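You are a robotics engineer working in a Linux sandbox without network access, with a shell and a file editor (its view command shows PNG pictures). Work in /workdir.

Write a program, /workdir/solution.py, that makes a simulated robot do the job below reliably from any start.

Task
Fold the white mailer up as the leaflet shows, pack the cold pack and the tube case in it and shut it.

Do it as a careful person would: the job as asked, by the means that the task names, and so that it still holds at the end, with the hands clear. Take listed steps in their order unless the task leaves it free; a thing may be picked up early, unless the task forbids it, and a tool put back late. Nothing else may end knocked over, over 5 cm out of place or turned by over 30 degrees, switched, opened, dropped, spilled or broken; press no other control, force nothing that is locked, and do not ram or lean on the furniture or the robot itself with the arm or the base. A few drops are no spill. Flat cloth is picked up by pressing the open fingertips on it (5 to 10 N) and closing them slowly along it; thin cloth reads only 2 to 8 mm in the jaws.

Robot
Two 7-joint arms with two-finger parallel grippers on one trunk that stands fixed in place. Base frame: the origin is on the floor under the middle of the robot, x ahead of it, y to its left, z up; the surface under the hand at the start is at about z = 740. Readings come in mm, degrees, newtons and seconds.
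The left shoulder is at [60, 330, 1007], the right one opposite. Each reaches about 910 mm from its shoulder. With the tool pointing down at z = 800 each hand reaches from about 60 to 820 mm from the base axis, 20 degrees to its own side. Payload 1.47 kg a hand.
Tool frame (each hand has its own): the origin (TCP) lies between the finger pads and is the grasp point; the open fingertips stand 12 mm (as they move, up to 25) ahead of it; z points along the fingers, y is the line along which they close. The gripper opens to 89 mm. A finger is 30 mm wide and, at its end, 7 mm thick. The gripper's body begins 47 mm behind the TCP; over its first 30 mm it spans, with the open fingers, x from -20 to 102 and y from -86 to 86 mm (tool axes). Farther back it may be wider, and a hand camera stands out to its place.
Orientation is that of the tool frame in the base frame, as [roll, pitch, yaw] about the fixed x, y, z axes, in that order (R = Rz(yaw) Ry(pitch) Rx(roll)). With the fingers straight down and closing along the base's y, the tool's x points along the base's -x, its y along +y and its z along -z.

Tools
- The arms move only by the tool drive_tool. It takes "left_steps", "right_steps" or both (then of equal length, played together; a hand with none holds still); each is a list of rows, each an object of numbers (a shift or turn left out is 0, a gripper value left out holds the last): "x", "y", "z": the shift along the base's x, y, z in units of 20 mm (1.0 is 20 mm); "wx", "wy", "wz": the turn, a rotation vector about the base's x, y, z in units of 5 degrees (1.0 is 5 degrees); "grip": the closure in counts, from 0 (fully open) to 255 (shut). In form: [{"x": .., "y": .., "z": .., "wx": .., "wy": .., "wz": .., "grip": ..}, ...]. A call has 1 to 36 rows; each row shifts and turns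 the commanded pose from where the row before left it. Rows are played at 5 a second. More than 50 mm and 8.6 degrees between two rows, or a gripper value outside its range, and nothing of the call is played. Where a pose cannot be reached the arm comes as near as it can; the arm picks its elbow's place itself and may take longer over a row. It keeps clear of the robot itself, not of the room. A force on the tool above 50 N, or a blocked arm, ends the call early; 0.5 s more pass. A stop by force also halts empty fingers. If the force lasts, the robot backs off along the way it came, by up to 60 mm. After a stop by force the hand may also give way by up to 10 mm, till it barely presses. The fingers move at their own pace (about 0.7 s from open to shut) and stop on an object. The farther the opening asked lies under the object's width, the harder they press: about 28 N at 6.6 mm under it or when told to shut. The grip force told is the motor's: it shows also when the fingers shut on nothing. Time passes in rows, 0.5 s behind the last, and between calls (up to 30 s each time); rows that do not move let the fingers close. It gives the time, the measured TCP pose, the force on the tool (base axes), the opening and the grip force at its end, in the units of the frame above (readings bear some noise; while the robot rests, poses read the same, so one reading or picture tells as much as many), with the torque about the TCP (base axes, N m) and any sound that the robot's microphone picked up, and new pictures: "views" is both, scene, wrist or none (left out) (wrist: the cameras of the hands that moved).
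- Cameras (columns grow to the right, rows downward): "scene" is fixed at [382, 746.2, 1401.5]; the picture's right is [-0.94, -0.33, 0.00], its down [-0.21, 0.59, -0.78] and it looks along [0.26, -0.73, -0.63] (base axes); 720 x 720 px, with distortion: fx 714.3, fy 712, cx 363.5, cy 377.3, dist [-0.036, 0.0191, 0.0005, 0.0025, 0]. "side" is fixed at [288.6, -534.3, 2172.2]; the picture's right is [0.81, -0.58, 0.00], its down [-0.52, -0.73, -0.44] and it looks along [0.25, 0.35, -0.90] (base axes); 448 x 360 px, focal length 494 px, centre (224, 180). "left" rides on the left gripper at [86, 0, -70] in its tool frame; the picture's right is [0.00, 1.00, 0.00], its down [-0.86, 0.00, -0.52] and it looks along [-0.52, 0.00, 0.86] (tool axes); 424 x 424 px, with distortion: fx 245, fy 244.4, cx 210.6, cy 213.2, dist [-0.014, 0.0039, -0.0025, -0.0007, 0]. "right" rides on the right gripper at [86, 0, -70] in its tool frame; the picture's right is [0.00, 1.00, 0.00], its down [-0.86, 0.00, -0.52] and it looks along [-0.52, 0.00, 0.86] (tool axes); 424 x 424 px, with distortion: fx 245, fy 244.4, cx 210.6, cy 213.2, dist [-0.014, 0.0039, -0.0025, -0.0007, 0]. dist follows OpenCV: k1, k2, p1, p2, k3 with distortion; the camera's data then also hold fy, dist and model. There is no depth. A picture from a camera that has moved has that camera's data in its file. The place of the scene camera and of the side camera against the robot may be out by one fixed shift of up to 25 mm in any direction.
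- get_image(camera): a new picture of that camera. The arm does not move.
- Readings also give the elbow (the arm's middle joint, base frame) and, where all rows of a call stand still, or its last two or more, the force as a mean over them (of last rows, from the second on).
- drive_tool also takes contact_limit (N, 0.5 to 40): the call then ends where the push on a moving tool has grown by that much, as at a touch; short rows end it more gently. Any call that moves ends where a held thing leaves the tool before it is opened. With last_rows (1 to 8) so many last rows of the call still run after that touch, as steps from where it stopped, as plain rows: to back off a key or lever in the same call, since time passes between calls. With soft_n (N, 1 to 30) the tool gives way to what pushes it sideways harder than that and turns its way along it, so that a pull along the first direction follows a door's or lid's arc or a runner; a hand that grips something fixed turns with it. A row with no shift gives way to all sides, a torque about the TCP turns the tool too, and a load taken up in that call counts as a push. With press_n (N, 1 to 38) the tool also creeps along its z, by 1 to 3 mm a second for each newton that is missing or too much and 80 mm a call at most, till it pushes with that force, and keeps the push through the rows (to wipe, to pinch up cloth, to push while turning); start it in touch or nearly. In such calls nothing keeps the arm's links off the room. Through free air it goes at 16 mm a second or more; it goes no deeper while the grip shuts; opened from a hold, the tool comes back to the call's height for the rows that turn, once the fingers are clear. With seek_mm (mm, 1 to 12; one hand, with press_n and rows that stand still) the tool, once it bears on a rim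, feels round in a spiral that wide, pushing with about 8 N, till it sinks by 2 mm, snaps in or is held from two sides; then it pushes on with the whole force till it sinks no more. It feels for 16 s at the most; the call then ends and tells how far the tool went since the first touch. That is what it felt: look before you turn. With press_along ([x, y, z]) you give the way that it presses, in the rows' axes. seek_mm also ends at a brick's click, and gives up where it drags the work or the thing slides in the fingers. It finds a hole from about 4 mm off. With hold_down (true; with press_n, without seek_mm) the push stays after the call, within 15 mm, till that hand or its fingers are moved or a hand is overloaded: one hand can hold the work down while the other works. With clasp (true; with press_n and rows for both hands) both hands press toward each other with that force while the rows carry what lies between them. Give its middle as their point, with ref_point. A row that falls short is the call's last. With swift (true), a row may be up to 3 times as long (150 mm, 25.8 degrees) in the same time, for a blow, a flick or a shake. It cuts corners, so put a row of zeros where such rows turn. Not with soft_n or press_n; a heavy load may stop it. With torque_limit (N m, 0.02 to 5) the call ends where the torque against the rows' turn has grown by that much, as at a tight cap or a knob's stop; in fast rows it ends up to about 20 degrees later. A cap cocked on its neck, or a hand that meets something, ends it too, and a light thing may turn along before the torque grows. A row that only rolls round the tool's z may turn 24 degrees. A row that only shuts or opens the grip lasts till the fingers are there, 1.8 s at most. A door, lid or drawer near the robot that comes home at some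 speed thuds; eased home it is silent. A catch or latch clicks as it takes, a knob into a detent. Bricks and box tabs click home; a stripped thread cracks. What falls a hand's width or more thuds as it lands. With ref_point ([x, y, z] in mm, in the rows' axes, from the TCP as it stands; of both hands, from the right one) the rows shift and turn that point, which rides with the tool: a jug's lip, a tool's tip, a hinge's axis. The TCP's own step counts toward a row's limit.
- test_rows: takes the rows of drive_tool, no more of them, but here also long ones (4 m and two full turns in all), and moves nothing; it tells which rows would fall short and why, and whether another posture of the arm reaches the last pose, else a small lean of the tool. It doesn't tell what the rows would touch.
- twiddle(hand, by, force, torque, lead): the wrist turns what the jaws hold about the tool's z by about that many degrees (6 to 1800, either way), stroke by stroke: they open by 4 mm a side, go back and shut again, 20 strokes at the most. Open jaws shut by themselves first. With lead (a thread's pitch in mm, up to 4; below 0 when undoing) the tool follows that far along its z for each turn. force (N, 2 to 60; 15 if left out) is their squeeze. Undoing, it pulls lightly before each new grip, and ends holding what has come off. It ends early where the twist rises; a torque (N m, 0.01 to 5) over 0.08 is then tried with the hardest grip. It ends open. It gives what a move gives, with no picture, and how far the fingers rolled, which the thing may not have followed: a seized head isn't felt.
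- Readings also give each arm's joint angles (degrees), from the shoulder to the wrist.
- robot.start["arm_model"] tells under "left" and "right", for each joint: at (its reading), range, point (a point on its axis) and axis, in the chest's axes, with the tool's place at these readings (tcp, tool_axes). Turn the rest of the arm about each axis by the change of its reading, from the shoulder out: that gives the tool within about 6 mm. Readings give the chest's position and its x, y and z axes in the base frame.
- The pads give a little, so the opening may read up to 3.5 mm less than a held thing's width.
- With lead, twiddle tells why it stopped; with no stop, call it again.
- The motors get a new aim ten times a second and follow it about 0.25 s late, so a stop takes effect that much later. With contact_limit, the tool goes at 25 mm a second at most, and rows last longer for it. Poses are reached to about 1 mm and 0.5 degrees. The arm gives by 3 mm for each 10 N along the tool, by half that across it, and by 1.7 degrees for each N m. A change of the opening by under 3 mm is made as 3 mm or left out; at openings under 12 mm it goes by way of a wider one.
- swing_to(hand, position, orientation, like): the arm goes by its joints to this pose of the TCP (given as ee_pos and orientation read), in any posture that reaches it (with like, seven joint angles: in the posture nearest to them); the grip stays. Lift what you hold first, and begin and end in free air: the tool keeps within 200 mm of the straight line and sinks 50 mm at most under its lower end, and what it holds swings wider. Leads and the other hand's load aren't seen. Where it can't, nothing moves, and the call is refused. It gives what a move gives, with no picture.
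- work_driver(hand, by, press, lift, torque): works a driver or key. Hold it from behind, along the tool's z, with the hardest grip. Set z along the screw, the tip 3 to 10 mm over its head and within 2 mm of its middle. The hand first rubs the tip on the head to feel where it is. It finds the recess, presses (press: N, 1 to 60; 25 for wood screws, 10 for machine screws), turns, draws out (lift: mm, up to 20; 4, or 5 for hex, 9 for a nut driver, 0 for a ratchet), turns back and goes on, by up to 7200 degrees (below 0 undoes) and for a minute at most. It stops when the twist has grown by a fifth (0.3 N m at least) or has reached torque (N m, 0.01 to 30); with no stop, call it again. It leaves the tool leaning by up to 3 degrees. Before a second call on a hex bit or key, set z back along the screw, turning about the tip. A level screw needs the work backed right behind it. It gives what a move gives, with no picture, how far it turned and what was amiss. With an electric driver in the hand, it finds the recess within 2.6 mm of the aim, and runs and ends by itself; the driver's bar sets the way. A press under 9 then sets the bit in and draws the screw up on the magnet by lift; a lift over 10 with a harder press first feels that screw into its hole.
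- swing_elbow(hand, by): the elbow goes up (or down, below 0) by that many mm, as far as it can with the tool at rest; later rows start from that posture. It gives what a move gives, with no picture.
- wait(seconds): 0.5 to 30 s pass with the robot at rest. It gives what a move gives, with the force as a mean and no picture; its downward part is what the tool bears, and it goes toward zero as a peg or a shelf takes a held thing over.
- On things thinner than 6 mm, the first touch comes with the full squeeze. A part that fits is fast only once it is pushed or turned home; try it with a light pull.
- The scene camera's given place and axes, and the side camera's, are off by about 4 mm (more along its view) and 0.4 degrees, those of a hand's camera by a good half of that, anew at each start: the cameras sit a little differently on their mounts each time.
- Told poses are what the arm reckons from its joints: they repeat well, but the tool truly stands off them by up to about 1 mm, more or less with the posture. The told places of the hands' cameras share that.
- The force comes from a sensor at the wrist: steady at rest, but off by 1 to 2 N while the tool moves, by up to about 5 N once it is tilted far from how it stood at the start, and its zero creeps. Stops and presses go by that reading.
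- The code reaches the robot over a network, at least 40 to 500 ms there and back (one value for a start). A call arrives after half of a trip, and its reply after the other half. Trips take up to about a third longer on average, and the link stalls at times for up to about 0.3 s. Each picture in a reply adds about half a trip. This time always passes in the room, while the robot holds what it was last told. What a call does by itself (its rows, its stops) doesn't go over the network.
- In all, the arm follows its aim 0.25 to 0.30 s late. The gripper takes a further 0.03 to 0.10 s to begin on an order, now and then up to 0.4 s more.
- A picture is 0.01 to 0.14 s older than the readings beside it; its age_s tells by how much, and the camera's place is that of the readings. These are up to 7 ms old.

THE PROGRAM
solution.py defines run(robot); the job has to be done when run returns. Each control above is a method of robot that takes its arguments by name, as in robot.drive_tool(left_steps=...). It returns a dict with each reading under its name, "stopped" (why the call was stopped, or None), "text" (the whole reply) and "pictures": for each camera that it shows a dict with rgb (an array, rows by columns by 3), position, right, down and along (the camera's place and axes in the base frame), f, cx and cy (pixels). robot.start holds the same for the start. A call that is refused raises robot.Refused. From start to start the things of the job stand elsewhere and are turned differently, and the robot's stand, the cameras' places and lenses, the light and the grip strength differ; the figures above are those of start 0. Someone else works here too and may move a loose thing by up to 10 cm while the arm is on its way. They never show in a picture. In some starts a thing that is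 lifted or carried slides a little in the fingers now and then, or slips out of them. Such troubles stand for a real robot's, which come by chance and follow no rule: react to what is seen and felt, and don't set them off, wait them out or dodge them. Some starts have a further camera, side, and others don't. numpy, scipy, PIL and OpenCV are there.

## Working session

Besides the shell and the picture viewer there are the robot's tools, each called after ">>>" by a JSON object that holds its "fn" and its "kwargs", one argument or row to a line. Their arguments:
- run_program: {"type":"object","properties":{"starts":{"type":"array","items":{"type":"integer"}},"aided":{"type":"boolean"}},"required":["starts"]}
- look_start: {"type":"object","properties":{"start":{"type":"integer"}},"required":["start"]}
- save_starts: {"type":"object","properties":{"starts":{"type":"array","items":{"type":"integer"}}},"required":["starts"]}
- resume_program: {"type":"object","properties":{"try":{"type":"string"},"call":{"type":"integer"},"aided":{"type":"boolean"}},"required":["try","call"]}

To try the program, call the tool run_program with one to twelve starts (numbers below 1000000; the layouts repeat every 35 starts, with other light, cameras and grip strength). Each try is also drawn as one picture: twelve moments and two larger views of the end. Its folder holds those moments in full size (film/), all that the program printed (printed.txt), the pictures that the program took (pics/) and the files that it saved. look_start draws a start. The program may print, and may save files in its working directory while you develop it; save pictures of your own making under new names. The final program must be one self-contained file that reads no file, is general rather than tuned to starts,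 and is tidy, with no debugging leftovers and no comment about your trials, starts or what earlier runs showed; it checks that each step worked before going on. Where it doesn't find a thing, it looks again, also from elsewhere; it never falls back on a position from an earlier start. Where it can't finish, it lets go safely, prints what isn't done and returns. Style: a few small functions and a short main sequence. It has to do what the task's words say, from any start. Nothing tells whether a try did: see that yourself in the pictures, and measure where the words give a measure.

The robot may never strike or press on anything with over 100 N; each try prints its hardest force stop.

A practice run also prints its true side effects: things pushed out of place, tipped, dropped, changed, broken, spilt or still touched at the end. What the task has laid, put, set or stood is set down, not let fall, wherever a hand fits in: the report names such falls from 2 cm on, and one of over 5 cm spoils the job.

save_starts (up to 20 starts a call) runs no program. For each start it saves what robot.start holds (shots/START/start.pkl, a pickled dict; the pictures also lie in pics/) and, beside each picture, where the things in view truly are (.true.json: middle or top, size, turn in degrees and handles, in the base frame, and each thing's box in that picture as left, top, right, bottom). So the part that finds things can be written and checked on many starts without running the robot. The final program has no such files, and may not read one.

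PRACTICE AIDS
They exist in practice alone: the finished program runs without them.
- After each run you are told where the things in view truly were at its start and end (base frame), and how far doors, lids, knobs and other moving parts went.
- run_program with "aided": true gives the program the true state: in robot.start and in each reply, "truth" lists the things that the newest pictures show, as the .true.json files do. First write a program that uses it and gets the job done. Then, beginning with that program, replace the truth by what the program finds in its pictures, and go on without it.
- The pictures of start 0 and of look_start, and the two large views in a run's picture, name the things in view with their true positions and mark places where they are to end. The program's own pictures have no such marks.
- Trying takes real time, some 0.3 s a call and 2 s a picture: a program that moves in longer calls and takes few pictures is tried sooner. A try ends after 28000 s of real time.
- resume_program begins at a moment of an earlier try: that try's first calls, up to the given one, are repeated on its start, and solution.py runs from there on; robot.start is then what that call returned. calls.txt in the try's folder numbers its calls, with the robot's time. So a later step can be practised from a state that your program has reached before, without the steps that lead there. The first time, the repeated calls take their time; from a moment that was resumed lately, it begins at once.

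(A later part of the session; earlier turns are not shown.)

>>> {"fn": "run_program", "kwargs": {
  "starts": [6,13,24,0,16,17],
  "aided": true
}}

```text
start 6: the program ran to its end; ended at 922 s after 489 calls; force stops 0; side effects: none; picture: runs/084_start6/film.png
truly, at the start (base frame, mm): white mailer middle [684.0, -31.0, 741.0], turned 70.0 degrees; cold pack middle [783.0, 398.0, 748.0], turned -28.0 degrees; white mailer inside top [680.0, -30.0, 743.0], turned 70.0 degrees; tube case middle [761.0, -389.0, 751.0], turned -24.0 degrees
truly, at the end (base frame, mm): white mailer middle [574.0, 3.0, 741.0], turned 93.0 degrees; cold pack middle [580.0, 6.0, 751.0], turned 91.0 degrees; white mailer inside top [570.0, 2.0, 743.0], turned 93.0 degrees; tube case middle [742.0, -5.0, 751.0], turned -82.0 degrees; white mailer right lid wing middle [508.0, 79.0, 861.0], turned to 96.2 degrees (shut 90.0, open 0.0); white mailer front wall middle [628.0, 5.0, 773.0], turned to 90.1 degrees (shut 90.0, open 0.0); white mailer tuck flap middle [473.0, -2.0, 920.0], turned to 50.1 degrees (shut 90.0, open 0.0); white mailer left wall top middle [578.0, -88.0, 805.0], turned to 81.1 degrees (shut 90.0, open 0.0); white mailer left lid wing middle [515.0, -83.0, 861.0], turned to 88.8 degrees (shut 90.0, open 0.0); white mailer left front ear middle [608.0, -86.0, 772.0], turned to 89.5 degrees (shut 90.0, open 0.0); white mailer right wall top middle [570.0, 93.0, 805.0], turned to 80.1 degrees (shut 90.0, open 0.0); white mailer lid middle [492.0, -1.0, 849.0], turned to -30.6 degrees (shut 90.0, open 0.0); white mailer left inner wall middle [578.0, -84.0, 775.0], turned to 98.2 degrees (shut 90.0, open 0.0); white mailer left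 outer wall middle [578.0, -91.0, 773.0], turned to 89.6 degrees (shut 90.0, open 0.0); white mailer right front ear middle [600.0, 94.0, 772.0], turned to 89.5 degrees (shut 90.0, open 0.0); white mailer right inner wall middle [570.0, 89.0, 775.0], turned to 99.2 degrees (shut 90.0, open 0.0)
truly, parts that move: white mailer left inner wall turns from 90 (shut) to 0 (open) degrees: 0 at the start, 0 to 106.8 on the way, 98.2 at the end; white mailer left wall top turns from 90 (shut) to 0 (open) degrees: 0 at the start, 0 to 99 on the way, 81.1 at the end; white mailer left outer wall turns from 90 (shut) to 0 (open) degrees: -0 at the start, -0.3 to 90.3 on the way, 89.6 at the end; white mailer left back ear turns from 90 (shut) to 0 (open) degrees: 0 at the start, -25.5 to 166.4 on the way, 89.5 at the end; white mailer left front ear turns from 90 (shut) to 0 (open) degrees: -0 at the start, -5.7 to 159.7 on the way, 89.5 at the end; white mailer left lid wing turns from 90 (shut) to 0 (open) degrees: 0 at the start, -6.9 to 172 on the way, 88.8 at the end; white mailer right lid wing turns from 90 (shut) to 0 (open) degrees: 0 at the start, 0 to 172 on the way, 96.2 at the end; white mailer right back ear turns from 90 (shut) to 0 (open) degrees: 0 at the start, -25.5 to 166.5 on the way, 89.5 at the end
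pack: dropped on purpose
pack: stopped in row 8 (right hand): the held thing left the tool; the commanded pose is now the measured one
pack: dropped on purpose
pack: the tube case is not in the jaws
pack: the tube case is not in the jaws
pack: the tube case is not in the jaws
pack: the tube case is not in the jaws
FAIL ['STEP 15 pack call 296 t 657.6'] AssertionError() | Traceback (most recent call last):

start 13: the program ran to its end; ended at 1171 s after 553 calls; force stops 0; side effects: none; picture: runs/084_start13/film.png
truly, at the start (base frame, mm): white mailer middle [672.0, 162.0, 741.0], turned 73.0 degrees; cold pack middle [608.0, 381.0, 748.0], turned -117.0 degrees; white mailer inside top [668.0, 163.0, 743.0], turned 73.0 degrees; tube case middle [581.0, -244.0, 751.0], turned 96.0 degrees; white mailer left inner wall middle [614.0, -23.0, 741.0], turned to 0.0 degrees (shut 90.0, open 0.0); white mailer left wall top middle [625.0, 9.0, 741.0], turned to 0.0 degrees (shut 90.0, open 0.0); white mailer left back ear middle [558.0, 78.0, 741.0], turned to 0.0 degrees (shut 90.0, open 0.0); white mailer left lid wing middle [479.0, 112.0, 741.0], turned to 0.0 degrees (shut 90.0, open 0.0); white mailer left outer wall middle [635.0, 43.0, 741.0], turned to -0.0 degrees (shut 90.0, open 0.0); white mailer left front ear middle [719.0, 29.0, 741.0], turned to -0.0 degrees (shut 90.0, open 0.0)
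truly, at the end (base frame, mm): white mailer middle [521.0, -1.0, 741.0], turned 90.0 degrees; cold pack middle [525.0, -3.0, 751.0], turned -91.0 degrees; white mailer inside top [517.0, -1.0, 743.0], turned 90.0 degrees; tube case middle [524.0, -1.0, 771.0], turned 90.0 degrees; white mailer left wall top middle [520.0, -91.0, 805.0], turned to 80.4 degrees (shut 90.0, open 0.0); white mailer right wall top middle [522.0, 89.0, 805.0], turned to 80.6 degrees (shut 90.0, open 0.0); white mailer left lid wing middle [519.0, -82.0, 779.0], turned to 90.7 degrees (shut 90.0, open 0.0); white mailer left back ear middle [491.0, -91.0, 771.0], turned to 89.5 degrees (shut 90.0, open 0.0); white mailer right back ear middle [492.0, 90.0, 771.0], turned to 89.5 degrees (shut 90.0, open 0.0); white mailer right lid wing middle [521.0, 79.0, 779.0], turned to 95.8 degrees (shut 90.0, open 0.0); white mailer left outer wall middle [520.0, -94.0, 773.0], turned to 89.6 degrees (shut 90.0, open 0.0); white mailer left inner wall middle [520.0, -87.0, 775.0], turned to 98.9 degrees (shut 90.0, open 0.0); white mailer right outer wall middle [522.0, 93.0, 773.0], turned to 89.6 degrees (shut 90.0, open 0.0); white mailer right inner wall middle [522.0, 86.0, 775.0], turned to 98.6 degrees (shut 90.0, open 0.0); white mailer lid middle [521.0, -1.0, 802.0], turned to 91.3 degrees (shut 90.0, open 0.0); white mailer left front ear middle [551.0, -91.0, 772.0], turned to 89.5 degrees (shut 90.0, open 0.0)
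truly, parts that move: white mailer left inner wall turns from 90 (shut) to 0 (open) degrees: 0 at the start, 0 to 111 on the way, 98.9 at the end; white mailer left wall top turns from 90 (shut) to 0 (open) degrees: 0 at the start, 0 to 99.2 on the way, 80.4 at the end; white mailer left back ear turns from 90 (shut) to 0 (open) degrees: 0 at the start, -26.5 to 167.8 on the way, 89.5 at the end; white mailer left lid wing turns from 90 (shut) to 0 (open) degrees: 0 at the start, -8.2 to 172 on the way, 90.7 at the end; white mailer left outer wall turns from 90 (shut) to 0 (open) degrees: -0 at the start, -0.5 to 90.4 on the way, 89.6 at the end; white mailer left front ear turns from 90 (shut) to 0 (open) degrees: -0 at the start, -6.2 to 160.1 on the way, 89.5 at the end; white mailer right lid wing turns from 90 (shut) to 0 (open) degrees: 0 at the start, 0 to 172 on the way, 95.8 at the end; white mailer right back ear turns from 90 (shut) to 0 (open) degrees: 0 at the start, -26.5 to 168.9 on the way, 89.5 at the end
set_aside: the tube case is not under the hand
set_aside: stopped in row 6 (right hand): the held thing left the tool; the commanded pose is now the measured one
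pack: stopped in row 2 (left hand): the held thing left the tool; the commanded pose is now the measured one
pack: stopped in row 9 (left hand): the held thing left the tool; the commanded pose is now the measured one
pack: dropped on purpose
pack: dropped on purpose
done; calls 553

start 24: the program ran to its end; ended at 871 s after 403 calls; force stops 0; side effects: tube case was dropped, not set down; tube case was let fall 6 cm into its place; picture: runs/084_start24/film.png
truly, at the start (base frame, mm): white mailer middle [636.0, 158.0, 741.0], turned 29.0 degrees; cold pack middle [725.0, 523.0, 748.0], turned -80.0 degrees; white mailer inside top [634.0, 162.0, 743.0], turned 29.0 degrees; tube case middle [652.0, -31.0, 751.0], turned 180.0 degrees; white mailer left inner wall middle [466.0, 65.0, 741.0], turned to 0.0 degrees (shut 90.0, open 0.0); white mailer left front ear middle [577.0, 30.0, 741.0], turned to -0.0 degrees (shut 90.0, open 0.0); white mailer left wall top middle [496.0, 81.0, 741.0], turned to -0.0 degrees (shut 90.0, open 0.0); white mailer left outer wall middle [527.0, 98.0, 741.0], turned to -0.0 degrees (shut 90.0, open 0.0); white mailer left back ear middle [496.0, 177.0, 741.0], turned to 0.0 degrees (shut 90.0, open 0.0); white mailer front wall middle [677.0, 84.0, 741.0], turned to 0.0 degrees (shut 90.0, open 0.0); white mailer back wall middle [595.0, 233.0, 741.0], turned to -0.0 degrees (shut 90.0, open 0.0); white mailer left lid wing middle [462.0, 256.0, 741.0], turned to 0.0 degrees (shut 90.0, open 0.0)
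truly, at the end (base frame, mm): white mailer middle [518.0, 2.0, 741.0], turned 91.0 degrees; cold pack middle [521.0, 2.0, 751.0], turned -90.0 degrees; white mailer inside top [514.0, 2.0, 743.0], turned 91.0 degrees; tube case middle [522.0, 1.0, 771.0], turned 92.0 degrees; white mailer right wall top middle [517.0, 92.0, 805.0], turned to 80.1 degrees (shut 90.0, open 0.0); white mailer left wall top middle [520.0, -88.0, 805.0], turned to 80.0 degrees (shut 90.0, open 0.0); white mailer right lid wing middle [516.0, 82.0, 779.0], turned to 96.4 degrees (shut 90.0, open 0.0); white mailer right back ear middle [487.0, 92.0, 771.0], turned to 89.5 degrees (shut 90.0, open 0.0); white mailer left lid wing middle [518.0, -80.0, 779.0], turned to 90.1 degrees (shut 90.0, open 0.0); white mailer left back ear middle [490.0, -88.0, 771.0], turned to 89.5 degrees (shut 90.0, open 0.0); white mailer right outer wall middle [517.0, 96.0, 773.0], turned to 89.6 degrees (shut 90.0, open 0.0); white mailer right inner wall middle [517.0, 89.0, 775.0], turned to 99.2 degrees (shut 90.0, open 0.0); white mailer left outer wall middle [520.0, -91.0, 773.0], turned to 89.6 degrees (shut 90.0, open 0.0); white mailer left inner wall middle [519.0, -84.0, 775.0], turned to 99.2 degrees (shut 90.0, open 0.0); white mailer right front ear middle [547.0, 93.0, 772.0], turned to 89.5 degrees (shut 90.0, open 0.0); white mailer lid middle [518.0, 2.0, 802.0], turned to 91.3 degrees (shut 90.0, open 0.0)
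truly, parts that move: white mailer left inner wall turns from 90 (shut) to 0 (open) degrees: 0 at the start, 0 to 110.2 on the way, 99.2 at the end; white mailer left front ear turns from 90 (shut) to 0 (open) degrees: -0 at the start, -6 to 158.9 on the way, 89.5 at the end; white mailer left wall top turns from 90 (shut) to 0 (open) degrees: -0 at the start, -0 to 99 on the way, 80 at the end; white mailer left outer wall turns from 90 (shut) to 0 (open) degrees: -0 at the start, -0.4 to 90.3 on the way, 89.6 at the end; white mailer left back ear turns from 90 (shut) to 0 (open) degrees: 0 at the start, -23.5 to 171.3 on the way, 89.5 at the end; white mailer front wall turns from 90 (shut) to 0 (open) degrees: 0 at the start, 0 to 137.7 on the way, 89.2 at the end; white mailer back wall turns from 90 (shut) to 0 (open) degrees: -0 at the start, -0.1 to 144.8 on the way, 91.2 at the end; white mailer left lid wing turns from 90 (shut) to 0 (open) degrees: 0 at the start, -11.1 to 172 on the way, 90.1 at the end
pack: dropped on purpose
pack: dropped on purpose
done; calls 403

start 0: the program ran to its end; ended at 997 s after 474 calls; force stops 0; side effects: cold pack was dropped, not set down; cold pack was let fall 8 cm into its place; picture: runs/084_start0/film.png
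truly, at the start (base frame, mm): white mailer middle [611.0, 19.0, 741.0], turned -121.0 degrees; cold pack middle [626.0, 385.0, 748.0], turned -86.0 degrees; white mailer inside top [614.0, 17.0, 743.0], turned -121.0 degrees; tube case middle [694.0, -342.0, 751.0], turned 102.0 degrees; white mailer front wall middle [538.0, 62.0, 741.0], turned to 0.0 degrees (shut 90.0, open 0.0); white mailer left front ear middle [596.0, 160.0, 741.0], turned to -0.0 degrees (shut 90.0, open 0.0); white mailer right front ear middle [481.0, -36.0, 741.0], turned to -0.0 degrees (shut 90.0, open 0.0); white mailer left outer wall middle [674.0, 127.0, 741.0], turned to -0.0 degrees (shut 90.0, open 0.0); white mailer left wall top middle [692.0, 157.0, 741.0], turned to 0.0 degrees (shut 90.0, open 0.0); white mailer right outer wall middle [547.0, -89.0, 741.0], turned to -0.0 degrees (shut 90.0, open 0.0); white mailer left inner wall middle [710.0, 186.0, 741.0], turned to 0.0 degrees (shut 90.0, open 0.0); white mailer right wall top middle [530.0, -119.0, 741.0], turned to 0.0 degrees (shut 90.0, open 0.0); white mailer back wall middle [685.0, -25.0, 741.0], turned to -0.0 degrees (shut 90.0, open 0.0); white mailer right inner wall middle [512.0, -148.0, 741.0], turned to 0.0 degrees (shut 90.0, open 0.0); white mailer left back ear middle [741.0, 74.0, 741.0], turned to 0.0 degrees (shut 90.0, open 0.0)
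truly, at the end (base frame, mm): white mailer middle [524.0, 1.0, 741.0], turned 90.0 degrees; cold pack middle [521.0, 1.0, 751.0], turned -91.0 degrees; white mailer inside top [520.0, 1.0, 743.0], turned 90.0 degrees; tube case middle [766.0, -24.0, 764.0], turned 86.0 degrees; white mailer right lid wing middle [462.0, 83.0, 862.0], turned to 89.6 degrees (shut 90.0, open 0.0); white mailer tuck flap middle [424.0, 1.0, 921.0], turned to 49.2 degrees (shut 90.0, open 0.0); white mailer front wall middle [578.0, 1.0, 773.0], turned to 90.4 degrees (shut 90.0, open 0.0); white mailer lid middle [442.0, 1.0, 850.0], turned to -30.1 degrees (shut 90.0, open 0.0); white mailer right wall top middle [524.0, 91.0, 805.0], turned to 80.7 degrees (shut 90.0, open 0.0); white mailer left wall top middle [524.0, -89.0, 805.0], turned to 81.2 degrees (shut 90.0, open 0.0); white mailer left front ear middle [554.0, -89.0, 771.0], turned to 89.5 degrees (shut 90.0, open 0.0); leaflet middle [1011.0, 11.0, 873.0], turned -87.0 degrees; white mailer left lid wing middle [462.0, -78.0, 861.0], turned to 96.7 degrees (shut 90.0, open 0.0); white mailer right front ear middle [554.0, 91.0, 771.0], turned to 89.5 degrees (shut 90.0, open 0.0); white mailer left inner wall middle [524.0, -85.0, 775.0], turned to 98.0 degrees (shut 90.0, open 0.0); white mailer right back ear middle [493.0, 91.0, 772.0], turned to 89.5 degrees (shut 90.0, open 0.0)
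truly, parts that move: white mailer front wall turns from 90 (shut) to 0 (open) degrees: 0 at the start, 0 to 136.8 on the way, 90.4 at the end; white mailer left front ear turns from 90 (shut) to 0 (open) degrees: -0 at the start, -4.2 to 161.8 on the way, 89.5 at the end; white mailer right front ear turns from 90 (shut) to 0 (open) degrees: -0 at the start, -4.2 to 158.3 on the way, 89.5 at the end; white mailer left outer wall turns from 90 (shut) to 0 (open) degrees: -0 at the start, -0 to 90.4 on the way, 89.6 at the end; white mailer left wall top turns from 90 (shut) to 0 (open) degrees: 0 at the start, 0 to 98.7 on the way, 81.2 at the end; white mailer right outer wall turns from 90 (shut) to 0 (open) degrees: -0 at the start, -0.4 to 90.3 on the way, 89.6 at the end; white mailer left inner wall turns from 90 (shut) to 0 (open) degrees: 0 at the start, 0 to 99.7 on the way, 98 at the end; white mailer right wall top turns from 90 (shut) to 0 (open) degrees: 0 at the start, 0 to 99 on the way, 80.7 at the end
pack: dropped on purpose
pack: the tube case is not under the hand
pack: dropped on purpose
pack: the tube case is not under the hand
pack: the tube case is not in the jaws
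pack: the tube case is not under the hand
pack: the tube case is not under the hand
FAIL ['STEP 15 pack call 288 t 698.5'] AssertionError() | Traceback (most recent call last):

start 16: the program ran to its end; ended at 891 s after 410 calls; force stops 0; side effects: cold pack was dropped, not set down; cold pack was let fall 5 cm into its place; picture: runs/084_start16/film.png
truly, at the start (base frame, mm): white mailer middle [596.0, 60.0, 741.0], turned -57.0 degrees; cold pack middle [667.0, 372.0, 748.0], turned 65.0 degrees; white mailer inside top [599.0, 62.0, 743.0], turned -57.0 degrees; tube case middle [564.0, -367.0, 751.0], turned 56.0 degrees; white mailer left inner wall middle [489.0, 222.0, 741.0], turned to 0.0 degrees (shut 90.0, open 0.0); white mailer left wall top middle [508.0, 193.0, 741.0], turned to 0.0 degrees (shut 90.0, open 0.0); white mailer left outer wall middle [527.0, 164.0, 741.0], turned to -0.0 degrees (shut 90.0, open 0.0); white mailer left back ear middle [604.0, 201.0, 741.0], turned to 0.0 degrees (shut 90.0, open 0.0); white mailer left front ear middle [463.0, 108.0, 741.0], turned to -0.0 degrees (shut 90.0, open 0.0); white mailer left lid wing middle [680.0, 241.0, 741.0], turned to 0.0 degrees (shut 90.0, open 0.0); white mailer right front ear middle [588.0, -82.0, 741.0], turned to -0.0 degrees (shut 90.0, open 0.0); white mailer back wall middle [668.0, 107.0, 741.0], turned to -0.0 degrees (shut 90.0, open 0.0); white mailer front wall middle [525.0, 13.0, 741.0], turned to 0.0 degrees (shut 90.0, open 0.0); white mailer lid middle [738.0, 153.0, 741.0], turned to -0.0 degrees (shut 90.0, open 0.0); white mailer right outer wall middle [665.0, -45.0, 741.0], turned to -0.0 degrees (shut 90.0, open 0.0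); white mailer right wall top middle [684.0, -74.0, 741.0], turned to 0.0 degrees (shut 90.0, open 0.0)
truly, at the end (base frame, mm): white mailer middle [523.0, 3.0, 741.0], turned 89.0 degrees; cold pack middle [560.0, 21.0, 770.0], turned 89.0 degrees; white mailer inside top [519.0, 3.0, 743.0], turned 89.0 degrees; tube case middle [660.0, -393.0, 751.0], turned 56.0 degrees; white mailer tuck flap middle [422.0, 4.0, 921.0], turned to 48.8 degrees (shut 90.0, open 0.0); white mailer left lid wing middle [459.0, -78.0, 862.0], turned to 90.2 degrees (shut 90.0, open 0.0); white mailer right lid wing middle [461.0, 83.0, 861.0], turned to 96.8 degrees (shut 90.0, open 0.0); white mailer lid middle [441.0, 4.0, 849.0], turned to -30.6 degrees (shut 90.0, open 0.0); white mailer left wall top middle [521.0, -87.0, 805.0], turned to 79.9 degrees (shut 90.0, open 0.0); white mailer right wall top middle [524.0, 93.0, 805.0], turned to 80.2 degrees (shut 90.0, open 0.0); white mailer left back ear middle [491.0, -87.0, 772.0], turned to 89.5 degrees (shut 90.0, open 0.0); white mailer right back ear middle [493.0, 94.0, 772.0], turned to 89.5 degrees (shut 90.0, open 0.0); white mailer left outer wall middle [521.0, -91.0, 773.0], turned to 89.6 degrees (shut 90.0, open 0.0); white mailer left inner wall middle [521.0, -83.0, 775.0], turned to 99.3 degrees (shut 90.0, open 0.0); white mailer right outer wall middle [524.0, 96.0, 773.0], turned to 89.6 degrees (shut 90.0, open 0.0); white mailer right inner wall middle [524.0, 89.0, 775.0], turned to 99.1 degrees (shut 90.0, open 0.0)
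truly, parts that move: white mailer left inner wall turns from 90 (shut) to 0 (open) degrees: 0 at the start, 0 to 109.7 on the way, 99.3 at the end; white mailer left wall top turns from 90 (shut) to 0 (open) degrees: 0 at the start, 0 to 99 on the way, 79.9 at the end; white mailer left outer wall turns from 90 (shut) to 0 (open) degrees: -0 at the start, -0.4 to 90.3 on the way, 89.6 at the end; white mailer left back ear turns from 90 (shut) to 0 (open) degrees: 0 at the start, -26.5 to 169 on the way, 89.5 at the end; white mailer left front ear turns from 90 (shut) to 0 (open) degrees: -0 at the start, -6.5 to 159.7 on the way, 89.5 at the end; white mailer left lid wing turns from 90 (shut) to 0 (open) degrees: 0 at the start, -8.2 to 172 on the way, 90.2 at the end; white mailer right front ear turns from 90 (shut) to 0 (open) degrees: -0 at the start, -6.5 to 160.8 on the way, 89.5 at the end; white mailer back wall turns from 90 (shut) to 0 (open) degrees: -0 at the start, -0.1 to 145.8 on the way, 89.3 at the end
pack: the cold pack is not under the hand
pack: dropped on purpose
pack: the cold pack lies on the box
pack: the cold pack lies on the box
pack: the cold pack lies on the box
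pack: the cold pack lies on the box
FAIL ['STEP 14 pack call 261 t 667.6'] AssertionError() | Traceback (most recent call last):

start 17: the program ran to its end; ended at 876 s after 422 calls; force stops 0; side effects: tube case was let fall 4 cm into its place; picture: runs/084_start17/film.png
truly, at the start (base frame, mm): white mailer middle [589.0, 20.0, 741.0], turned -102.0 degrees; cold pack middle [727.0, 368.0, 748.0], turned 61.0 degrees; white mailer inside top [593.0, 19.0, 743.0], turned -102.0 degrees; tube case middle [561.0, -279.0, 751.0], turned 98.0 degrees; white mailer right front ear middle [482.0, -73.0, 741.0], turned to -0.0 degrees (shut 90.0, open 0.0); white mailer right wall top middle [554.0, -136.0, 741.0], turned to 0.0 degrees (shut 90.0, open 0.0); white mailer right inner wall middle [547.0, -170.0, 741.0], turned to 0.0 degrees (shut 90.0, open 0.0); white mailer right outer wall middle [562.0, -102.0, 741.0], turned to -0.0 degrees (shut 90.0, open 0.0); white mailer front wall middle [506.0, 38.0, 741.0], turned to 0.0 degrees (shut 90.0, open 0.0); white mailer right back ear middle [646.0, -109.0, 741.0], turned to 0.0 degrees (shut 90.0, open 0.0); white mailer left front ear middle [531.0, 149.0, 741.0], turned to -0.0 degrees (shut 90.0, open 0.0)
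truly, at the end (base frame, mm): white mailer middle [524.0, 2.0, 741.0], turned 91.0 degrees; cold pack middle [529.0, 6.0, 751.0], turned 91.0 degrees; white mailer inside top [520.0, 2.0, 743.0], turned 91.0 degrees; tube case middle [535.0, -11.0, 785.0], turned 77.0 degrees; white mailer left wall top middle [525.0, -88.0, 805.0], turned to 80.4 degrees (shut 90.0, open 0.0); white mailer right wall top middle [522.0, 92.0, 805.0], turned to 80.9 degrees (shut 90.0, open 0.0); white mailer left lid wing middle [528.0, -79.0, 788.0], turned to 93.5 degrees (shut 90.0, open 0.0); white mailer right lid wing middle [525.0, 84.0, 788.0], turned to 89.3 degrees (shut 90.0, open 0.0); white mailer left back ear middle [496.0, -89.0, 771.0], turned to 89.5 degrees (shut 90.0, open 0.0); white mailer right back ear middle [493.0, 92.0, 771.0], turned to 89.5 degrees (shut 90.0, open 0.0); white mailer left outer wall middle [525.0, -91.0, 773.0], turned to 89.6 degrees (shut 90.0, open 0.0); white mailer left inner wall middle [525.0, -84.0, 775.0], turned to 98.9 degrees (shut 90.0, open 0.0); white mailer right outer wall middle [522.0, 95.0, 773.0], turned to 89.6 degrees (shut 90.0, open 0.0); white mailer right inner wall middle [522.0, 88.0, 775.0], turned to 98.3 degrees (shut 90.0, open 0.0); white mailer lid middle [523.0, 2.0, 811.0], turned to 81.9 degrees (shut 90.0, open 0.0); white mailer left front ear middle [556.0, -88.0, 772.0], turned to 89.5 degrees (shut 90.0, open 0.0)
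truly, parts that move: white mailer right front ear turns from 90 (shut) to 0 (open) degrees: -0 at the start, -6.6 to 160.9 on the way, 89.5 at the end; white mailer right wall top turns from 90 (shut) to 0 (open) degrees: 0 at the start, 0 to 99.1 on the way, 80.9 at the end; white mailer right inner wall turns from 90 (shut) to 0 (open) degrees: 0 at the start, 0 to 107.9 on the way, 98.3 at the end; white mailer right outer wall turns from 90 (shut) to 0 (open) degrees: -0 at the start, -0.5 to 90.4 on the way, 89.6 at the end; white mailer front wall turns from 90 (shut) to 0 (open) degrees: 0 at the start, 0 to 138 on the way, 89.2 at the end; white mailer right back ear turns from 90 (shut) to 0 (open) degrees: 0 at the start, -24.4 to 167.1 on the way, 89.5 at the end; white mailer left front ear turns from 90 (shut) to 0 (open) degrees: -0 at the start, -6.6 to 162.2 on the way, 89.5 at the end; white mailer right lid wing turns from 90 (shut) to 0 (open) degrees: 0 at the start, -7.7 to 172 on the way, 89.3 at the end
pack: dropped on purpose
pack: the tube case is not under the hand
pack: dropped on purpose
done; calls 422
```

```bash
cd /workdir; for s in 6 0 16 17 24 13; do echo "=== $s"; sed -n '/^STEP 14/,$p' runs/084_start$s/log.txt | grep -v "^   #\|^STATE\|  fit\|^  File\|^    " | cut -c1-170; done
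```

```text
=== 6
STEP 14 pack call 221 t 553.6
  item cold pack None ([783.0, 398.0, 748.0], -28.0, 0)
  item cold pack [777.2 392.6 153. ] ([783.0, 398.0, 748.0], -28.0, 0)
  item cold pack [778.1 398.6 152.4] ([783.0, 398.0, 748.0], -28.0, 0)
  item cold pack [777.3 399.2 152.6] ([783.0, 398.0, 748.0], -28.0, 0)
  in hand [-1.2 -1.4 -5.6] est [777.1 399.2 762.4] ([783.0, 396.0, 765.0], -28.0, 0)
  in hand [ 0.  -2.  -3.4] est [682.2  93.2 765.2] ([682.0, 98.0, 766.0], 91.0, 3)
DROP cold pack -75
WHERE cold pack (array([  25.4, -151.5,    8. ]), 102.0, 180) box [576.0, 0.0, 741.0] 91.0
TROUBLE Trouble('dropped on purpose')
  item cold pack [726.4  24.1 102.5] ([727.0, 28.0, 748.0], 102.0, 180)
  item cold pack [727.9  24.3 102.7] ([727.0, 28.0, 748.0], 102.0, 180)
  item cold pack [727.1  23.4 102.6] ([727.0, 28.0, 748.0], 102.0, 180)
  item cold pack [727.5  23.4 102.6] ([727.0, 28.0, 748.0], 102.0, 180)
  in hand [ 0.  -2.4  5.3] est [727.2  23.4 763.5] ([726.0, 28.0, 764.0], 102.0, 180)
  in hand [0.5 0.8 3.5] est [682.4  92.1 761.3] ([681.0, 98.0, 763.0], 91.0, 178)
  item cold pack [579.7   0.3  91. ] ([580.0, 6.0, 751.0], 91.0, 180)
STEP 15 pack call 296 t 657.6
  item tube case None ([761.0, -389.0, 751.0], -24.0, 0)
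  item tube case [ 756.5 -377.9  156.8] ([761.0, -389.0, 751.0], -24.0, 0)
  item tube case [ 762.1 -388.2  155.9] ([761.0, -389.0, 751.0], -24.0, 0)
  item tube case [ 762.4 -388.5  155.9] ([761.0, -389.0, 751.0], -24.0, 0)
  in hand [ 0.2 -3.3 -0.5] est [ 762.3 -388.2  765.5] ([762.0, -388.0, 767.0], -24.0, 0)
TROUBLE Trouble('stopped in row 8 (right hand): the held thing left the tool; the commanded pose is now the measured one')
  item tube case None ([719.0, -273.0, 751.0], -61.0, 0)
  item tube case [ 716.9 -266.2  118.9] ([719.0, -273.0, 751.0], -61.0, 0)
  item tube case [ 720.5 -273.2  118.5] ([719.0, -273.0, 751.0], -61.0, 0)
  item tube case [ 720.2 -273.5  118.6] ([719.0, -273.0, 751.0], -61.0, 0)
  in hand [ 0.3 -5.2  1.7] est [ 720.6 -273.5  767.4] ([720.0, -273.0, 766.0], -61.0, 0)
  in hand [ 0.2 -5.5  1.7] est [685.9 -82.6 767.3] ([686.0, -81.0, 765.0], -87.0, 2)
DROP tube case -98
WHERE tube case (array([-19.2, -98.1,  11. ]), -87.0, 0) box [574.0, 3.0, 741.0] 93.0
TROUBLE Trouble('dropped on purpose')
  item tube case [671.9 -12.4  92.6] ([673.0, -11.0, 751.0], -87.0, 0)
  item tube case [675.1 -11.1  92.2] ([673.0, -11.0, 751.0], -87.0, 0)
  item tube case [743.7  -4.6  97.1] ([744.0, -4.0, 751.0], -83.0, 0)
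  item tube case [744.5  -4.6  97.6] ([744.0, -4.0, 751.0], -83.0, 0)
  item tube case [744.2  -4.8  97.4] ([744.0, -4.0, 751.0], -83.0, 0)
TROUBLE Trouble('the tube case is not in the jaws')
  item tube case [737.   -6.2  96.9] ([744.0, -4.0, 751.0], -83.0, 0)
  item tube case [743.6  -4.6  97.2] ([744.0, -4.0, 751.0], -83.0, 0)
  item tube case [744.3  -4.8  97.6] ([744.0, -4.0, 751.0], -83.0, 0)
  item tube case [744.2  -4.9  97.4] ([744.0, -4.0, 751.0], -83.0, 0)
TROUBLE Trouble('the tube case is not in the jaws')
  item tube case [736.1  -6.7  97.5] ([743.0, -4.0, 751.0], -82.0, 0)
  item tube case [742.7  -4.6  97.6] ([743.0, -4.0, 751.0], -82.0, 0)
  item tube case [743.4  -4.7  98.1] ([743.0, -4.0, 751.0], -82.0, 0)
  item tube case [743.2  -5.   97.3] ([743.0, -4.0, 751.0], -82.0, 0)
TROUBLE Trouble('the tube case is not in the jaws')
  item tube case [734.8  -6.5  97.8] ([742.0, -5.0, 751.0], -82.0, 0)
  item tube case [742.   -4.5  98.2] ([742.0, -5.0, 751.0], -82.0, 0)
  item tube case [742.6  -5.   97.9] ([742.0, -5.0, 751.0], -82.0, 0)
  item tube case [742.8  -5.1  98.4] ([742.0, -5.0, 751.0], -82.0, 0)
TROUBLE Trouble('the tube case is not in the jaws')
FAIL Traceback (most recent call last):
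AssertionError

truth {'WM': None, 'CP': None, 'I': None, 'TC': None, 'FLAP': 50.1, 'RLW': 96.2, 'LLW': 88.8, 'LID': -30.6, 'FW': 90.1, 'LWT': 81.1, 'RWT': 80.1, 'LFE': 89.5, 'RFE': 89.5
=== 0
STEP 14 pack call 226 t 601.9
  item cold pack None ([626.0, 385.0, 748.0], -86.0, 0)
  item cold pack [628.9 381.   91.4] ([626.0, 385.0, 748.0], -86.0, 0)
  item cold pack [626.3 389.4  94. ] ([626.0, 385.0, 748.0], -86.0, 0)
  item cold pack [626.2 389.1  94.2] ([626.0, 385.0, 748.0], -86.0, 0)
  in hand [-0.5 -3.2  1.1] est [626.3 388.9 764.2] ([626.0, 385.0, 764.0], -86.0, 0)
  in hand [-0.6 -0.9  0.5] est [634.4  91.3 762.2] ([634.0, 87.0, 764.0], -90.0, 1)
DROP cold pack -25
WHERE cold pack (array([12., 25., 11.]), -90.0, 180) box [525.0, 1.0, 741.0] 90.0
TROUBLE Trouble('dropped on purpose')
  item cold pack [500.3  17.2  90.7] ([500.0, 13.0, 751.0], -90.0, 180)
  item cold pack [521.9   5.2  88.7] ([521.0, 1.0, 751.0], -91.0, 180)
STEP 15 pack call 288 t 698.5
  item tube case None ([694.0, -342.0, 751.0], 102.0, 0)
  item tube case [ 687.7 -320.3  101.1] ([694.0, -342.0, 751.0], 102.0, 0)
  item tube case [ 692.5 -340.6  101.5] ([694.0, -342.0, 751.0], 102.0, 0)
  item tube case [ 692.7 -340.5  101.8] ([694.0, -342.0, 751.0], 102.0, 0)
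  item tube case [ 718.7 -249.4  102.3] ([720.0, -251.0, 751.0], 103.0, 0)
TROUBLE Trouble('the tube case is not under the hand')
  item tube case None ([720.0, -251.0, 751.0], 103.0, 0)
  item tube case [ 716.6 -242.9  102.3] ([720.0, -251.0, 751.0], 103.0, 0)
  item tube case [ 719.3 -248.8  102.5] ([720.0, -251.0, 751.0], 103.0, 0)
  item tube case [ 718.5 -249.3  102.4] ([720.0, -251.0, 751.0], 103.0, 0)
  in hand [-0.4 -5.1 -0.5] est [ 719.2 -248.4  767.3] ([719.0, -251.0, 767.0], 103.0, 0)
  in hand [-0.1 -4.4 -0.3] est [630.9 -88.5 766.3] ([630.0, -90.0, 767.0], 90.0, 1)
DROP tube case -75
WHERE tube case (array([-25., -86.,  24.]), 90.0, 90) box [524.0, 1.0, 741.0] 90.0
TROUBLE Trouble('dropped on purpose')
  item tube case [599.7 -23.4  89.4] ([610.0, -24.0, 764.0], 90.0, 90)
  item tube case [613.5  -5.5  89.4] ([610.0, -24.0, 764.0], 90.0, 90)
  item tube case [761.    0.9  55.6] ([760.0, -23.0, 764.0], 90.0, 90)
  item tube case [774.1 -22.4  89.5] ([760.0, -23.0, 764.0], 90.0, 90)
  item tube case [772.1 -20.8  89.8] ([760.0, -23.0, 764.0], 90.0, 90)
  item tube case None ([760.0, -23.0, 764.0], 90.0, 90)
TROUBLE Trouble('the tube case is not under the hand')
  item tube case [751.9 -22.9  89.8] ([760.0, -23.0, 764.0], 90.0, 90)
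  item tube case [758.8  -1.9  55.7] ([760.0, -23.0, 764.0], 90.0, 90)
  item tube case [774.4   4.8  89.3] ([760.0, -23.0, 764.0], 90.0, 90)
  item tube case [772.5   5.2  89.5] ([760.0, -23.0, 764.0], 90.0, 90)
  item tube case [760.3  -3.7  89.8] ([760.0, -23.0, 764.0], 90.0, 90)
TROUBLE Trouble('the tube case is not in the jaws')
  item tube case [763.  -23.6  91.1] ([766.0, -24.0, 764.0], 86.0, 90)
  item tube case [770.   -2.1  55.6] ([766.0, -24.0, 764.0], 86.0, 90)
  item tube case [781.2  -9.2  85. ] ([766.0, -24.0, 764.0], 86.0, 90)
  item tube case None ([766.0, -24.0, 764.0], 86.0, 90)
TROUBLE Trouble('the tube case is not under the hand')
  item tube case [758.9 -23.5  86. ] ([766.0, -24.0, 764.0], 86.0, 90)
  item tube case [770.2  -1.1  54.8] ([766.0, -24.0, 764.0], 86.0, 90)
  item tube case [782.9   4.9  85. ] ([766.0, -24.0, 764.0], 86.0, 90)
  item tube case None ([766.0, -24.0, 764.0], 86.0, 90)
TROUBLE Trouble('the tube case is not under the hand')
FAIL Traceback (most recent call last):
AssertionError

truth {'WM': None, 'CP': None, 'I': None, 'TC': None, 'FLAP': 49.2, 'RLW': 89.6, 'LLW': 96.7, 'LID': -30.1, 'FW': 90.4, 'RWT': 80.7, 'LWT': 81.2, 'RFE': 89.5, 'LFE': 89.5
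=== 16
STEP 14 pack call 261 t 667.6
  item cold pack None ([666.0, 398.0, 748.0], 65.0, 0)
  item cold pack [662.7 388.3  64.9] ([666.0, 398.0, 748.0], 65.0, 0)
  item cold pack [664.4 396.2  64.8] ([666.0, 398.0, 748.0], 65.0, 0)
  item cold pack [647.6 450.5  69.2] ([649.0, 453.0, 748.0], 69.0, 0)
TROUBLE Trouble('the cold pack is not under the hand')
  item cold pack None ([649.0, 453.0, 748.0], 69.0, 0)
  item cold pack [645.9 439.5  69. ] ([649.0, 453.0, 748.0], 69.0, 0)
  item cold pack [647.3 450.5  69. ] ([649.0, 453.0, 748.0], 69.0, 0)
  item cold pack [647.2 450.6  69. ] ([649.0, 453.0, 748.0], 69.0, 0)
  in hand [ 0.4 -3.4  1.8] est [647.5 450.9 764.4] ([649.0, 453.0, 764.0], 69.0, 0)
  in hand [-0.5 -3.   1.1] est [631.8  91.3 764.1] ([631.0, 94.0, 764.0], 89.0, 2)
DROP cold pack -52
WHERE cold pack (array([ 18.6, -36.7,  30. ]), 89.0, 90) box [523.0, 3.0, 741.0] 89.0
TROUBLE Trouble('dropped on purpose')
  item cold pack [572.8  13.9  89.4] ([560.0, 21.0, 770.0], 89.0, 90)
  item cold pack [558.5 -12.9  90. ] ([560.0, 21.0, 770.0], 89.0, 90)
TROUBLE Trouble('the cold pack lies on the box')
  item cold pack [573.1  14.2  89.3] ([560.0, 21.0, 770.0], 89.0, 90)
  item cold pack [558.9 -12.2  90.3] ([560.0, 21.0, 770.0], 89.0, 90)
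TROUBLE Trouble('the cold pack lies on the box')
  item cold pack [572.8  13.8  89.4] ([560.0, 21.0, 770.0], 89.0, 90)
  item cold pack [558.9 -12.3  91. ] ([560.0, 21.0, 770.0], 89.0, 90)
TROUBLE Trouble('the cold pack lies on the box')
  item cold pack [572.7  13.6  89.2] ([560.0, 21.0, 770.0], 89.0, 90)
  item cold pack [558.8 -12.6  90.4] ([560.0, 21.0, 770.0], 89.0, 90)
TROUBLE Trouble('the cold pack lies on the box')
FAIL Traceback (most recent call last):
AssertionError

truth {'WM': None, 'CP': None, 'I': None, 'TC': None, 'FLAP': 48.8, 'LLW': 90.2, 'RLW': 96.8, 'LID': -30.6, 'FW': 90.2, 'RWT': 80.2, 'LWT': 79.9, 'RFE': 89.5, 'LFE': 89.5
=== 17
STEP 14 pack call 245 t 610.3
  item cold pack None ([727.0, 368.0, 748.0], 61.0, 0)
  item cold pack [722.8 354.8  61.2] ([727.0, 368.0, 748.0], 61.0, 0)
  item cold pack [725.3 364.2  61. ] ([727.0, 368.0, 748.0], 61.0, 0)
  item cold pack [724.7 364.3  61.1] ([727.0, 368.0, 748.0], 61.0, 0)
  in hand [ 0.3 -3.2  1.7] est [725.5 364.5 764.3] ([727.0, 367.0, 764.0], 61.0, 0)
  in hand [ 0.  -3.   0.8] est [635.8  89.2 764.3] ([635.0, 93.0, 764.0], 89.0, 2)
DROP cold pack low
WHERE cold pack (array([  53.8, -102.1,    8. ]), 91.0, 0) box [525.0, 2.0, 741.0] 89.0
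TROUBLE Trouble('dropped on purpose')
  item cold pack [628.3  50.7  90.4] ([628.0, 54.0, 748.0], 91.0, 0)
  item cold pack [630.1  50.9  91.7] ([628.0, 54.0, 748.0], 91.0, 0)
  item cold pack [693.3  50.3  90.4] ([692.0, 54.0, 748.0], 91.0, 0)
  item cold pack [692.6  50.4  90.4] ([692.0, 54.0, 748.0], 91.0, 0)
  item cold pack [692.4  50.3  90.7] ([692.0, 54.0, 748.0], 91.0, 0)
  in hand [ 0.1 -3.1  0.8] est [692.6  50.6 764.1] ([692.0, 54.0, 764.0], 91.0, 0)
  in hand [ 0.1 -2.9  1.2] est [631.2  91.7 764.4] ([631.0, 95.0, 764.0], 90.0, 1)
  item cold pack [527.2   1.1  89.5] ([526.0, 6.0, 751.0], 90.0, 0)
STEP 15 pack call 329 t 739.1
  item tube case None ([664.0, -325.0, 751.0], 97.0, 0)
  item tube case [ 660.  -305.8   93. ] ([664.0, -325.0, 751.0], 97.0, 0)
  item tube case [ 663.3 -324.5   96.9] ([664.0, -325.0, 751.0], 97.0, 0)
  item tube case [ 663.7 -324.    97.5] ([664.0, -325.0, 751.0], 97.0, 0)
  item tube case [ 731.4 -332.4   97.9] ([732.0, -333.0, 751.0], 98.0, 0)
TROUBLE Trouble('the tube case is not under the hand')
  item tube case None ([732.0, -333.0, 751.0], 98.0, 0)
  item tube case [ 728.6 -316.2   97.2] ([732.0, -333.0, 751.0], 98.0, 0)
  item tube case [ 730.9 -332.5   97.1] ([732.0, -333.0, 751.0], 98.0, 0)
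  item tube case [ 731.5 -332.3   97.3] ([732.0, -333.0, 751.0], 98.0, 0)
  item tube case [ 731. -332.   97.] ([732.0, -333.0, 751.0], 98.0, 0)
  in hand [ 0.2 -7.8  1.5] est [ 731.5 -332.5  770. ] ([732.0, -333.0, 767.0], 97.0, 0)
  in hand [ 0.1 -6.4  0.7] est [628.5 -87.4 765.7] ([629.0, -88.0, 764.0], 90.0, 2)
DROP tube case -45
WHERE tube case (array([-14., -11.,  44.]), 76.0, 90) box [521.0, 2.0, 741.0] 90.0
TROUBLE Trouble('dropped on purpose')
  item tube case [523.8  -7.3  88. ] ([532.0, -12.0, 784.0], 76.0, 90)
STEP 16 shut_lid call 406 t 843.1
  past lid 72 1.00 true 81.9
  past lid 45 1.00 true 81.9
  past lid 10 1.00 true 81.9
  past lid -25 0.99 true 81.9
=== 24
STEP 14 pack call 242 t 613.9
  item cold pack None ([725.0, 523.0, 748.0], -80.0, 0)
  item cold pack [721.2 508.5 104.9] ([725.0, 523.0, 748.0], -80.0, 0)
  item cold pack [723.3 526.8 100.1] ([725.0, 523.0, 748.0], -80.0, 0)
  item cold pack [723.8 526.8 100. ] ([725.0, 523.0, 748.0], -80.0, 0)
  item cold pack [723.6 526.4 100.2] ([725.0, 523.0, 748.0], -80.0, 0)
  in hand [-0.4 -2.1  0.5] est [723.8 526.3 763.1] ([724.0, 523.0, 764.0], -80.0, 0)
  in hand [-1.7 -0.4 -0.7] est [625.3  91.7 762.8] ([624.0, 90.0, 765.0], -90.0, 0)
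DROP cold pack -57
WHERE cold pack (array([  18., -133.,    8.]), -90.0, 180) box [519.0, 2.0, 741.0] 90.0
TROUBLE Trouble('dropped on purpose')
  item cold pack [650.8  24.   89.8] ([652.0, 20.0, 748.0], -90.0, 180)
  item cold pack [650.8  24.   89.9] ([652.0, 20.0, 748.0], -90.0, 180)
  item cold pack [699.6 -39.3  89.5] ([701.0, -44.0, 748.0], -90.0, 180)
  item cold pack [700.3 -41.   89.7] ([701.0, -44.0, 748.0], -90.0, 180)
  item cold pack [700.5 -41.2  89.8] ([701.0, -44.0, 748.0], -90.0, 180)
  in hand [-1.4  0.2  1.6] est [700.7 -42.7 761. ] ([699.0, -44.0, 764.0], -90.0, 180)
  in hand [-1.4 -0.3  1.6] est [625.   93.1 764.9] ([624.0, 92.0, 768.0], -90.0, 172)
  item cold pack [519.6   3.6  89.5] ([520.0, 2.0, 751.0], -90.0, 180)
STEP 15 pack call 328 t 750.1
  item tube case None ([676.0, -317.0, 751.0], 180.0, 0)
  item tube case [ 672.3 -310.8  179.3] ([676.0, -317.0, 751.0], 180.0, 0)
  item tube case [ 675.8 -316.3  179.6] ([676.0, -317.0, 751.0], 180.0, 0)
  item tube case [ 676.4 -316.6  179.8] ([676.0, -317.0, 751.0], 180.0, 0)
  in hand [ 1.1 -6.5  2.2] est [ 677.  -316.3  768.6] ([676.0, -316.0, 767.0], 179.0, 0)
  in hand [-1.7 -1.6 -2.1] est [624.3 -82.6 762.3] ([624.0, -84.0, 766.0], 91.0, 2)
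DROP tube case -25
WHERE tube case (array([ -7.5, -25.9,  31. ]), 93.0, 0) box [517.0, 3.0, 741.0] 91.0
TROUBLE Trouble('dropped on purpose')
  item tube case [542.7  -2.7  92.3] ([543.0, -4.0, 771.0], 93.0, 0)
  item tube case [518.9   2.8  91.4] ([521.0, 1.0, 771.0], 91.0, 0)
STEP 16 shut_lid call 387 t 837.4
  past lid 72 1.00 true 91.3
  past lid 45 1.00 true 91.3
  past lid 10 1.00 true 91.3
  past lid -25 0.97 true 91.3
=== 13
STEP 14 pack call 311 t 761.9
  item cold pack None ([607.0, 478.0, 748.0], -118.0, 0)
  item cold pack [603.4 467.5  63.2] ([607.0, 478.0, 748.0], -118.0, 0)
  item cold pack [608.2 479.9  62. ] ([607.0, 478.0, 748.0], -118.0, 0)
  item cold pack [608.4 479.7  62.3] ([607.0, 478.0, 748.0], -118.0, 0)
TROUBLE Trouble('stopped in row 2 (left hand): the held thing left the tool; the commanded pose is now the measured one')
  item cold pack None ([610.0, 476.0, 748.0], -118.0, 0)
  item cold pack [607.9 466.9  62.1] ([610.0, 476.0, 748.0], -118.0, 0)
  item cold pack [612.4 477.4  61.8] ([610.0, 476.0, 748.0], -118.0, 0)
  item cold pack [611.9 477.8  62.1] ([610.0, 476.0, 748.0], -118.0, 0)
  in hand [ 0.1 -2.   0.2] est [612.5 477.4 763.1] ([611.0, 475.0, 764.0], -118.0, 0)
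TROUBLE Trouble('stopped in row 9 (left hand): the held thing left the tool; the commanded pose is now the measured one')
  item cold pack None ([620.0, 352.0, 748.0], -107.0, 0)
  item cold pack [620.3 350.8  73.8] ([620.0, 352.0, 748.0], -107.0, 0)
  item cold pack [621.5 354.3  73.3] ([620.0, 352.0, 748.0], -107.0, 0)
  item cold pack [621.3 354.4  73.1] ([620.0, 352.0, 748.0], -107.0, 0)
  in hand [ 0.6 -2.5  0.5] est [621.7 354.9 763.6] ([621.0, 352.0, 764.0], -107.0, 0)
  in hand [ 0.7 -2.4  0.5] est [630.8  90.1 764.4] ([631.0, 87.0, 765.0], -90.0, 1)
DROP cold pack -98
WHERE cold pack (array([ 12., -97.,   8.]), -90.0, 0) box [524.0, 0.0, 741.0] 90.0
TROUBLE Trouble('dropped on purpose')
  item cold pack [620.2  14.7  89.6] ([621.0, 12.0, 748.0], -90.0, 0)
  item cold pack [620.8  13.9  90.1] ([621.0, 12.0, 748.0], -90.0, 0)
  item cold pack [693.5  15.2  91.4] ([694.0, 13.0, 748.0], -88.0, 0)
  item cold pack [693.8  14.9  91.2] ([694.0, 13.0, 748.0], -88.0, 0)
  item cold pack [694.2  15.4  91.4] ([694.0, 13.0, 748.0], -88.0, 0)
  in hand [ 0.1 -1.8  0.8] est [693.9  15.  762.9] ([694.0, 13.0, 764.0], -89.0, 0)
  in hand [ 0.3 -1.9  0.2] est [630.6  89.6 764.6] ([630.0, 87.0, 766.0], -90.0, 1)
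  item cold pack [524.   -0.4  89.4] ([524.0, -3.0, 751.0], -91.0, 0)
STEP 15 pack call 457 t 1004.5
  item tube case None ([668.0, -324.0, 751.0], 94.0, 0)
  item tube case [ 664.3 -311.2   92.8] ([668.0, -324.0, 751.0], 94.0, 0)
  item tube case [ 668.3 -323.6   94.2] ([668.0, -324.0, 751.0], 94.0, 0)
  item tube case [ 668.8 -324.    94.4] ([668.0, -324.0, 751.0], 94.0, 0)
  in hand [ 0.  -5.5  1.4] est [ 668.3 -323.6  767.6] ([668.0, -324.0, 766.0], 94.0, 0)
  in hand [ 1.2 -6.1  1.1] est [627.5 -92.  767.6] ([628.0, -91.0, 766.0], 90.0, 1)
DROP tube case low
WHERE tube case (array([-52., -97.,  11.]), 92.0, 0) box [521.0, 0.0, 741.0] 90.0
TROUBLE Trouble('dropped on purpose')
  item tube case [615.8 -57.6  91.5] ([618.0, -52.0, 751.0], 92.0, 0)
  item tube case [618.7 -52.8  90.9] ([618.0, -52.0, 751.0], 92.0, 0)
  item tube case [688.1 -52.   91.3] ([690.0, -53.0, 751.0], 91.0, 0)
  item tube case [689.4 -52.1  91.1] ([690.0, -53.0, 751.0], 91.0, 0)
  item tube case [690.3 -52.3  91.9] ([690.0, -53.0, 751.0], 91.0, 0)
  in hand [ 0.8 -5.   0.9] est [689.4 -52.9 767.2] ([689.0, -53.0, 766.0], 91.0, 0)
  in hand [-0.2 -3.8 -0.5] est [625.3 -90.7 765.8] ([626.0, -91.0, 766.0], 90.0, 1)
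  item tube case [521.9   0.6  88.9] ([522.0, 0.0, 771.0], 90.0, 0)
STEP 16 shut_lid call 537 t 1135.7
  past lid 72 1.00 true 91.3
  past lid 45 1.00 true 91.3
  past lid 10 0.99 true 91.3
  past lid -25 0.99 true 91.3
```

```bash
cd /workdir; for s in 6 0 16 17 24; do ls runs/084_start$s/pics | grep scene | tr '\n' ' '; echo; done; cat w/mont.py
```

```text
000_scene.json 000_scene.png 286_scene.json 286_scene.png 394_scene.json 394_scene.png 533_scene.json 533_scene.png 
000_scene.json 000_scene.png 295_scene.json 295_scene.png 385_scene.json 385_scene.png 521_scene.json 521_scene.png 
000_scene.json 000_scene.png 361_scene.json 361_scene.png 458_scene.json 458_scene.png 
000_scene.json 000_scene.png 314_scene.json 314_scene.png 429_scene.json 429_scene.png 
000_scene.json 000_scene.png 314_scene.json 314_scene.png 398_scene.json 398_scene.png 
import sys
from PIL import Image, ImageDraw
def mont(files,out='/workdir/w/m.png',size=None,cols=4):
    ims=[Image.open(f).convert('RGB') for f in files]
    if size: ims=[i.resize((size,int(size*i.height/i.width)),Image.LANCZOS) for i in ims]
    w=max(i.width for i in ims); h=max(i.height for i in ims); cols=min(cols,len(ims))
    W=Image.new('RGB',(w*cols,h*((len(ims)+cols-1)//cols)))
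    for k,i in enumerate(ims):
        ImageDraw.Draw(i).text((3,3),files[k].split('/')[-1],fill=(255,255,0)); W.paste(i,(w*(k%cols),h*(k//cols)))
    W.save(out)
if __name__=='__main__':
    mont(sys.argv[3:],size=int(sys.argv[1]),cols=int(sys.argv[2]))
```

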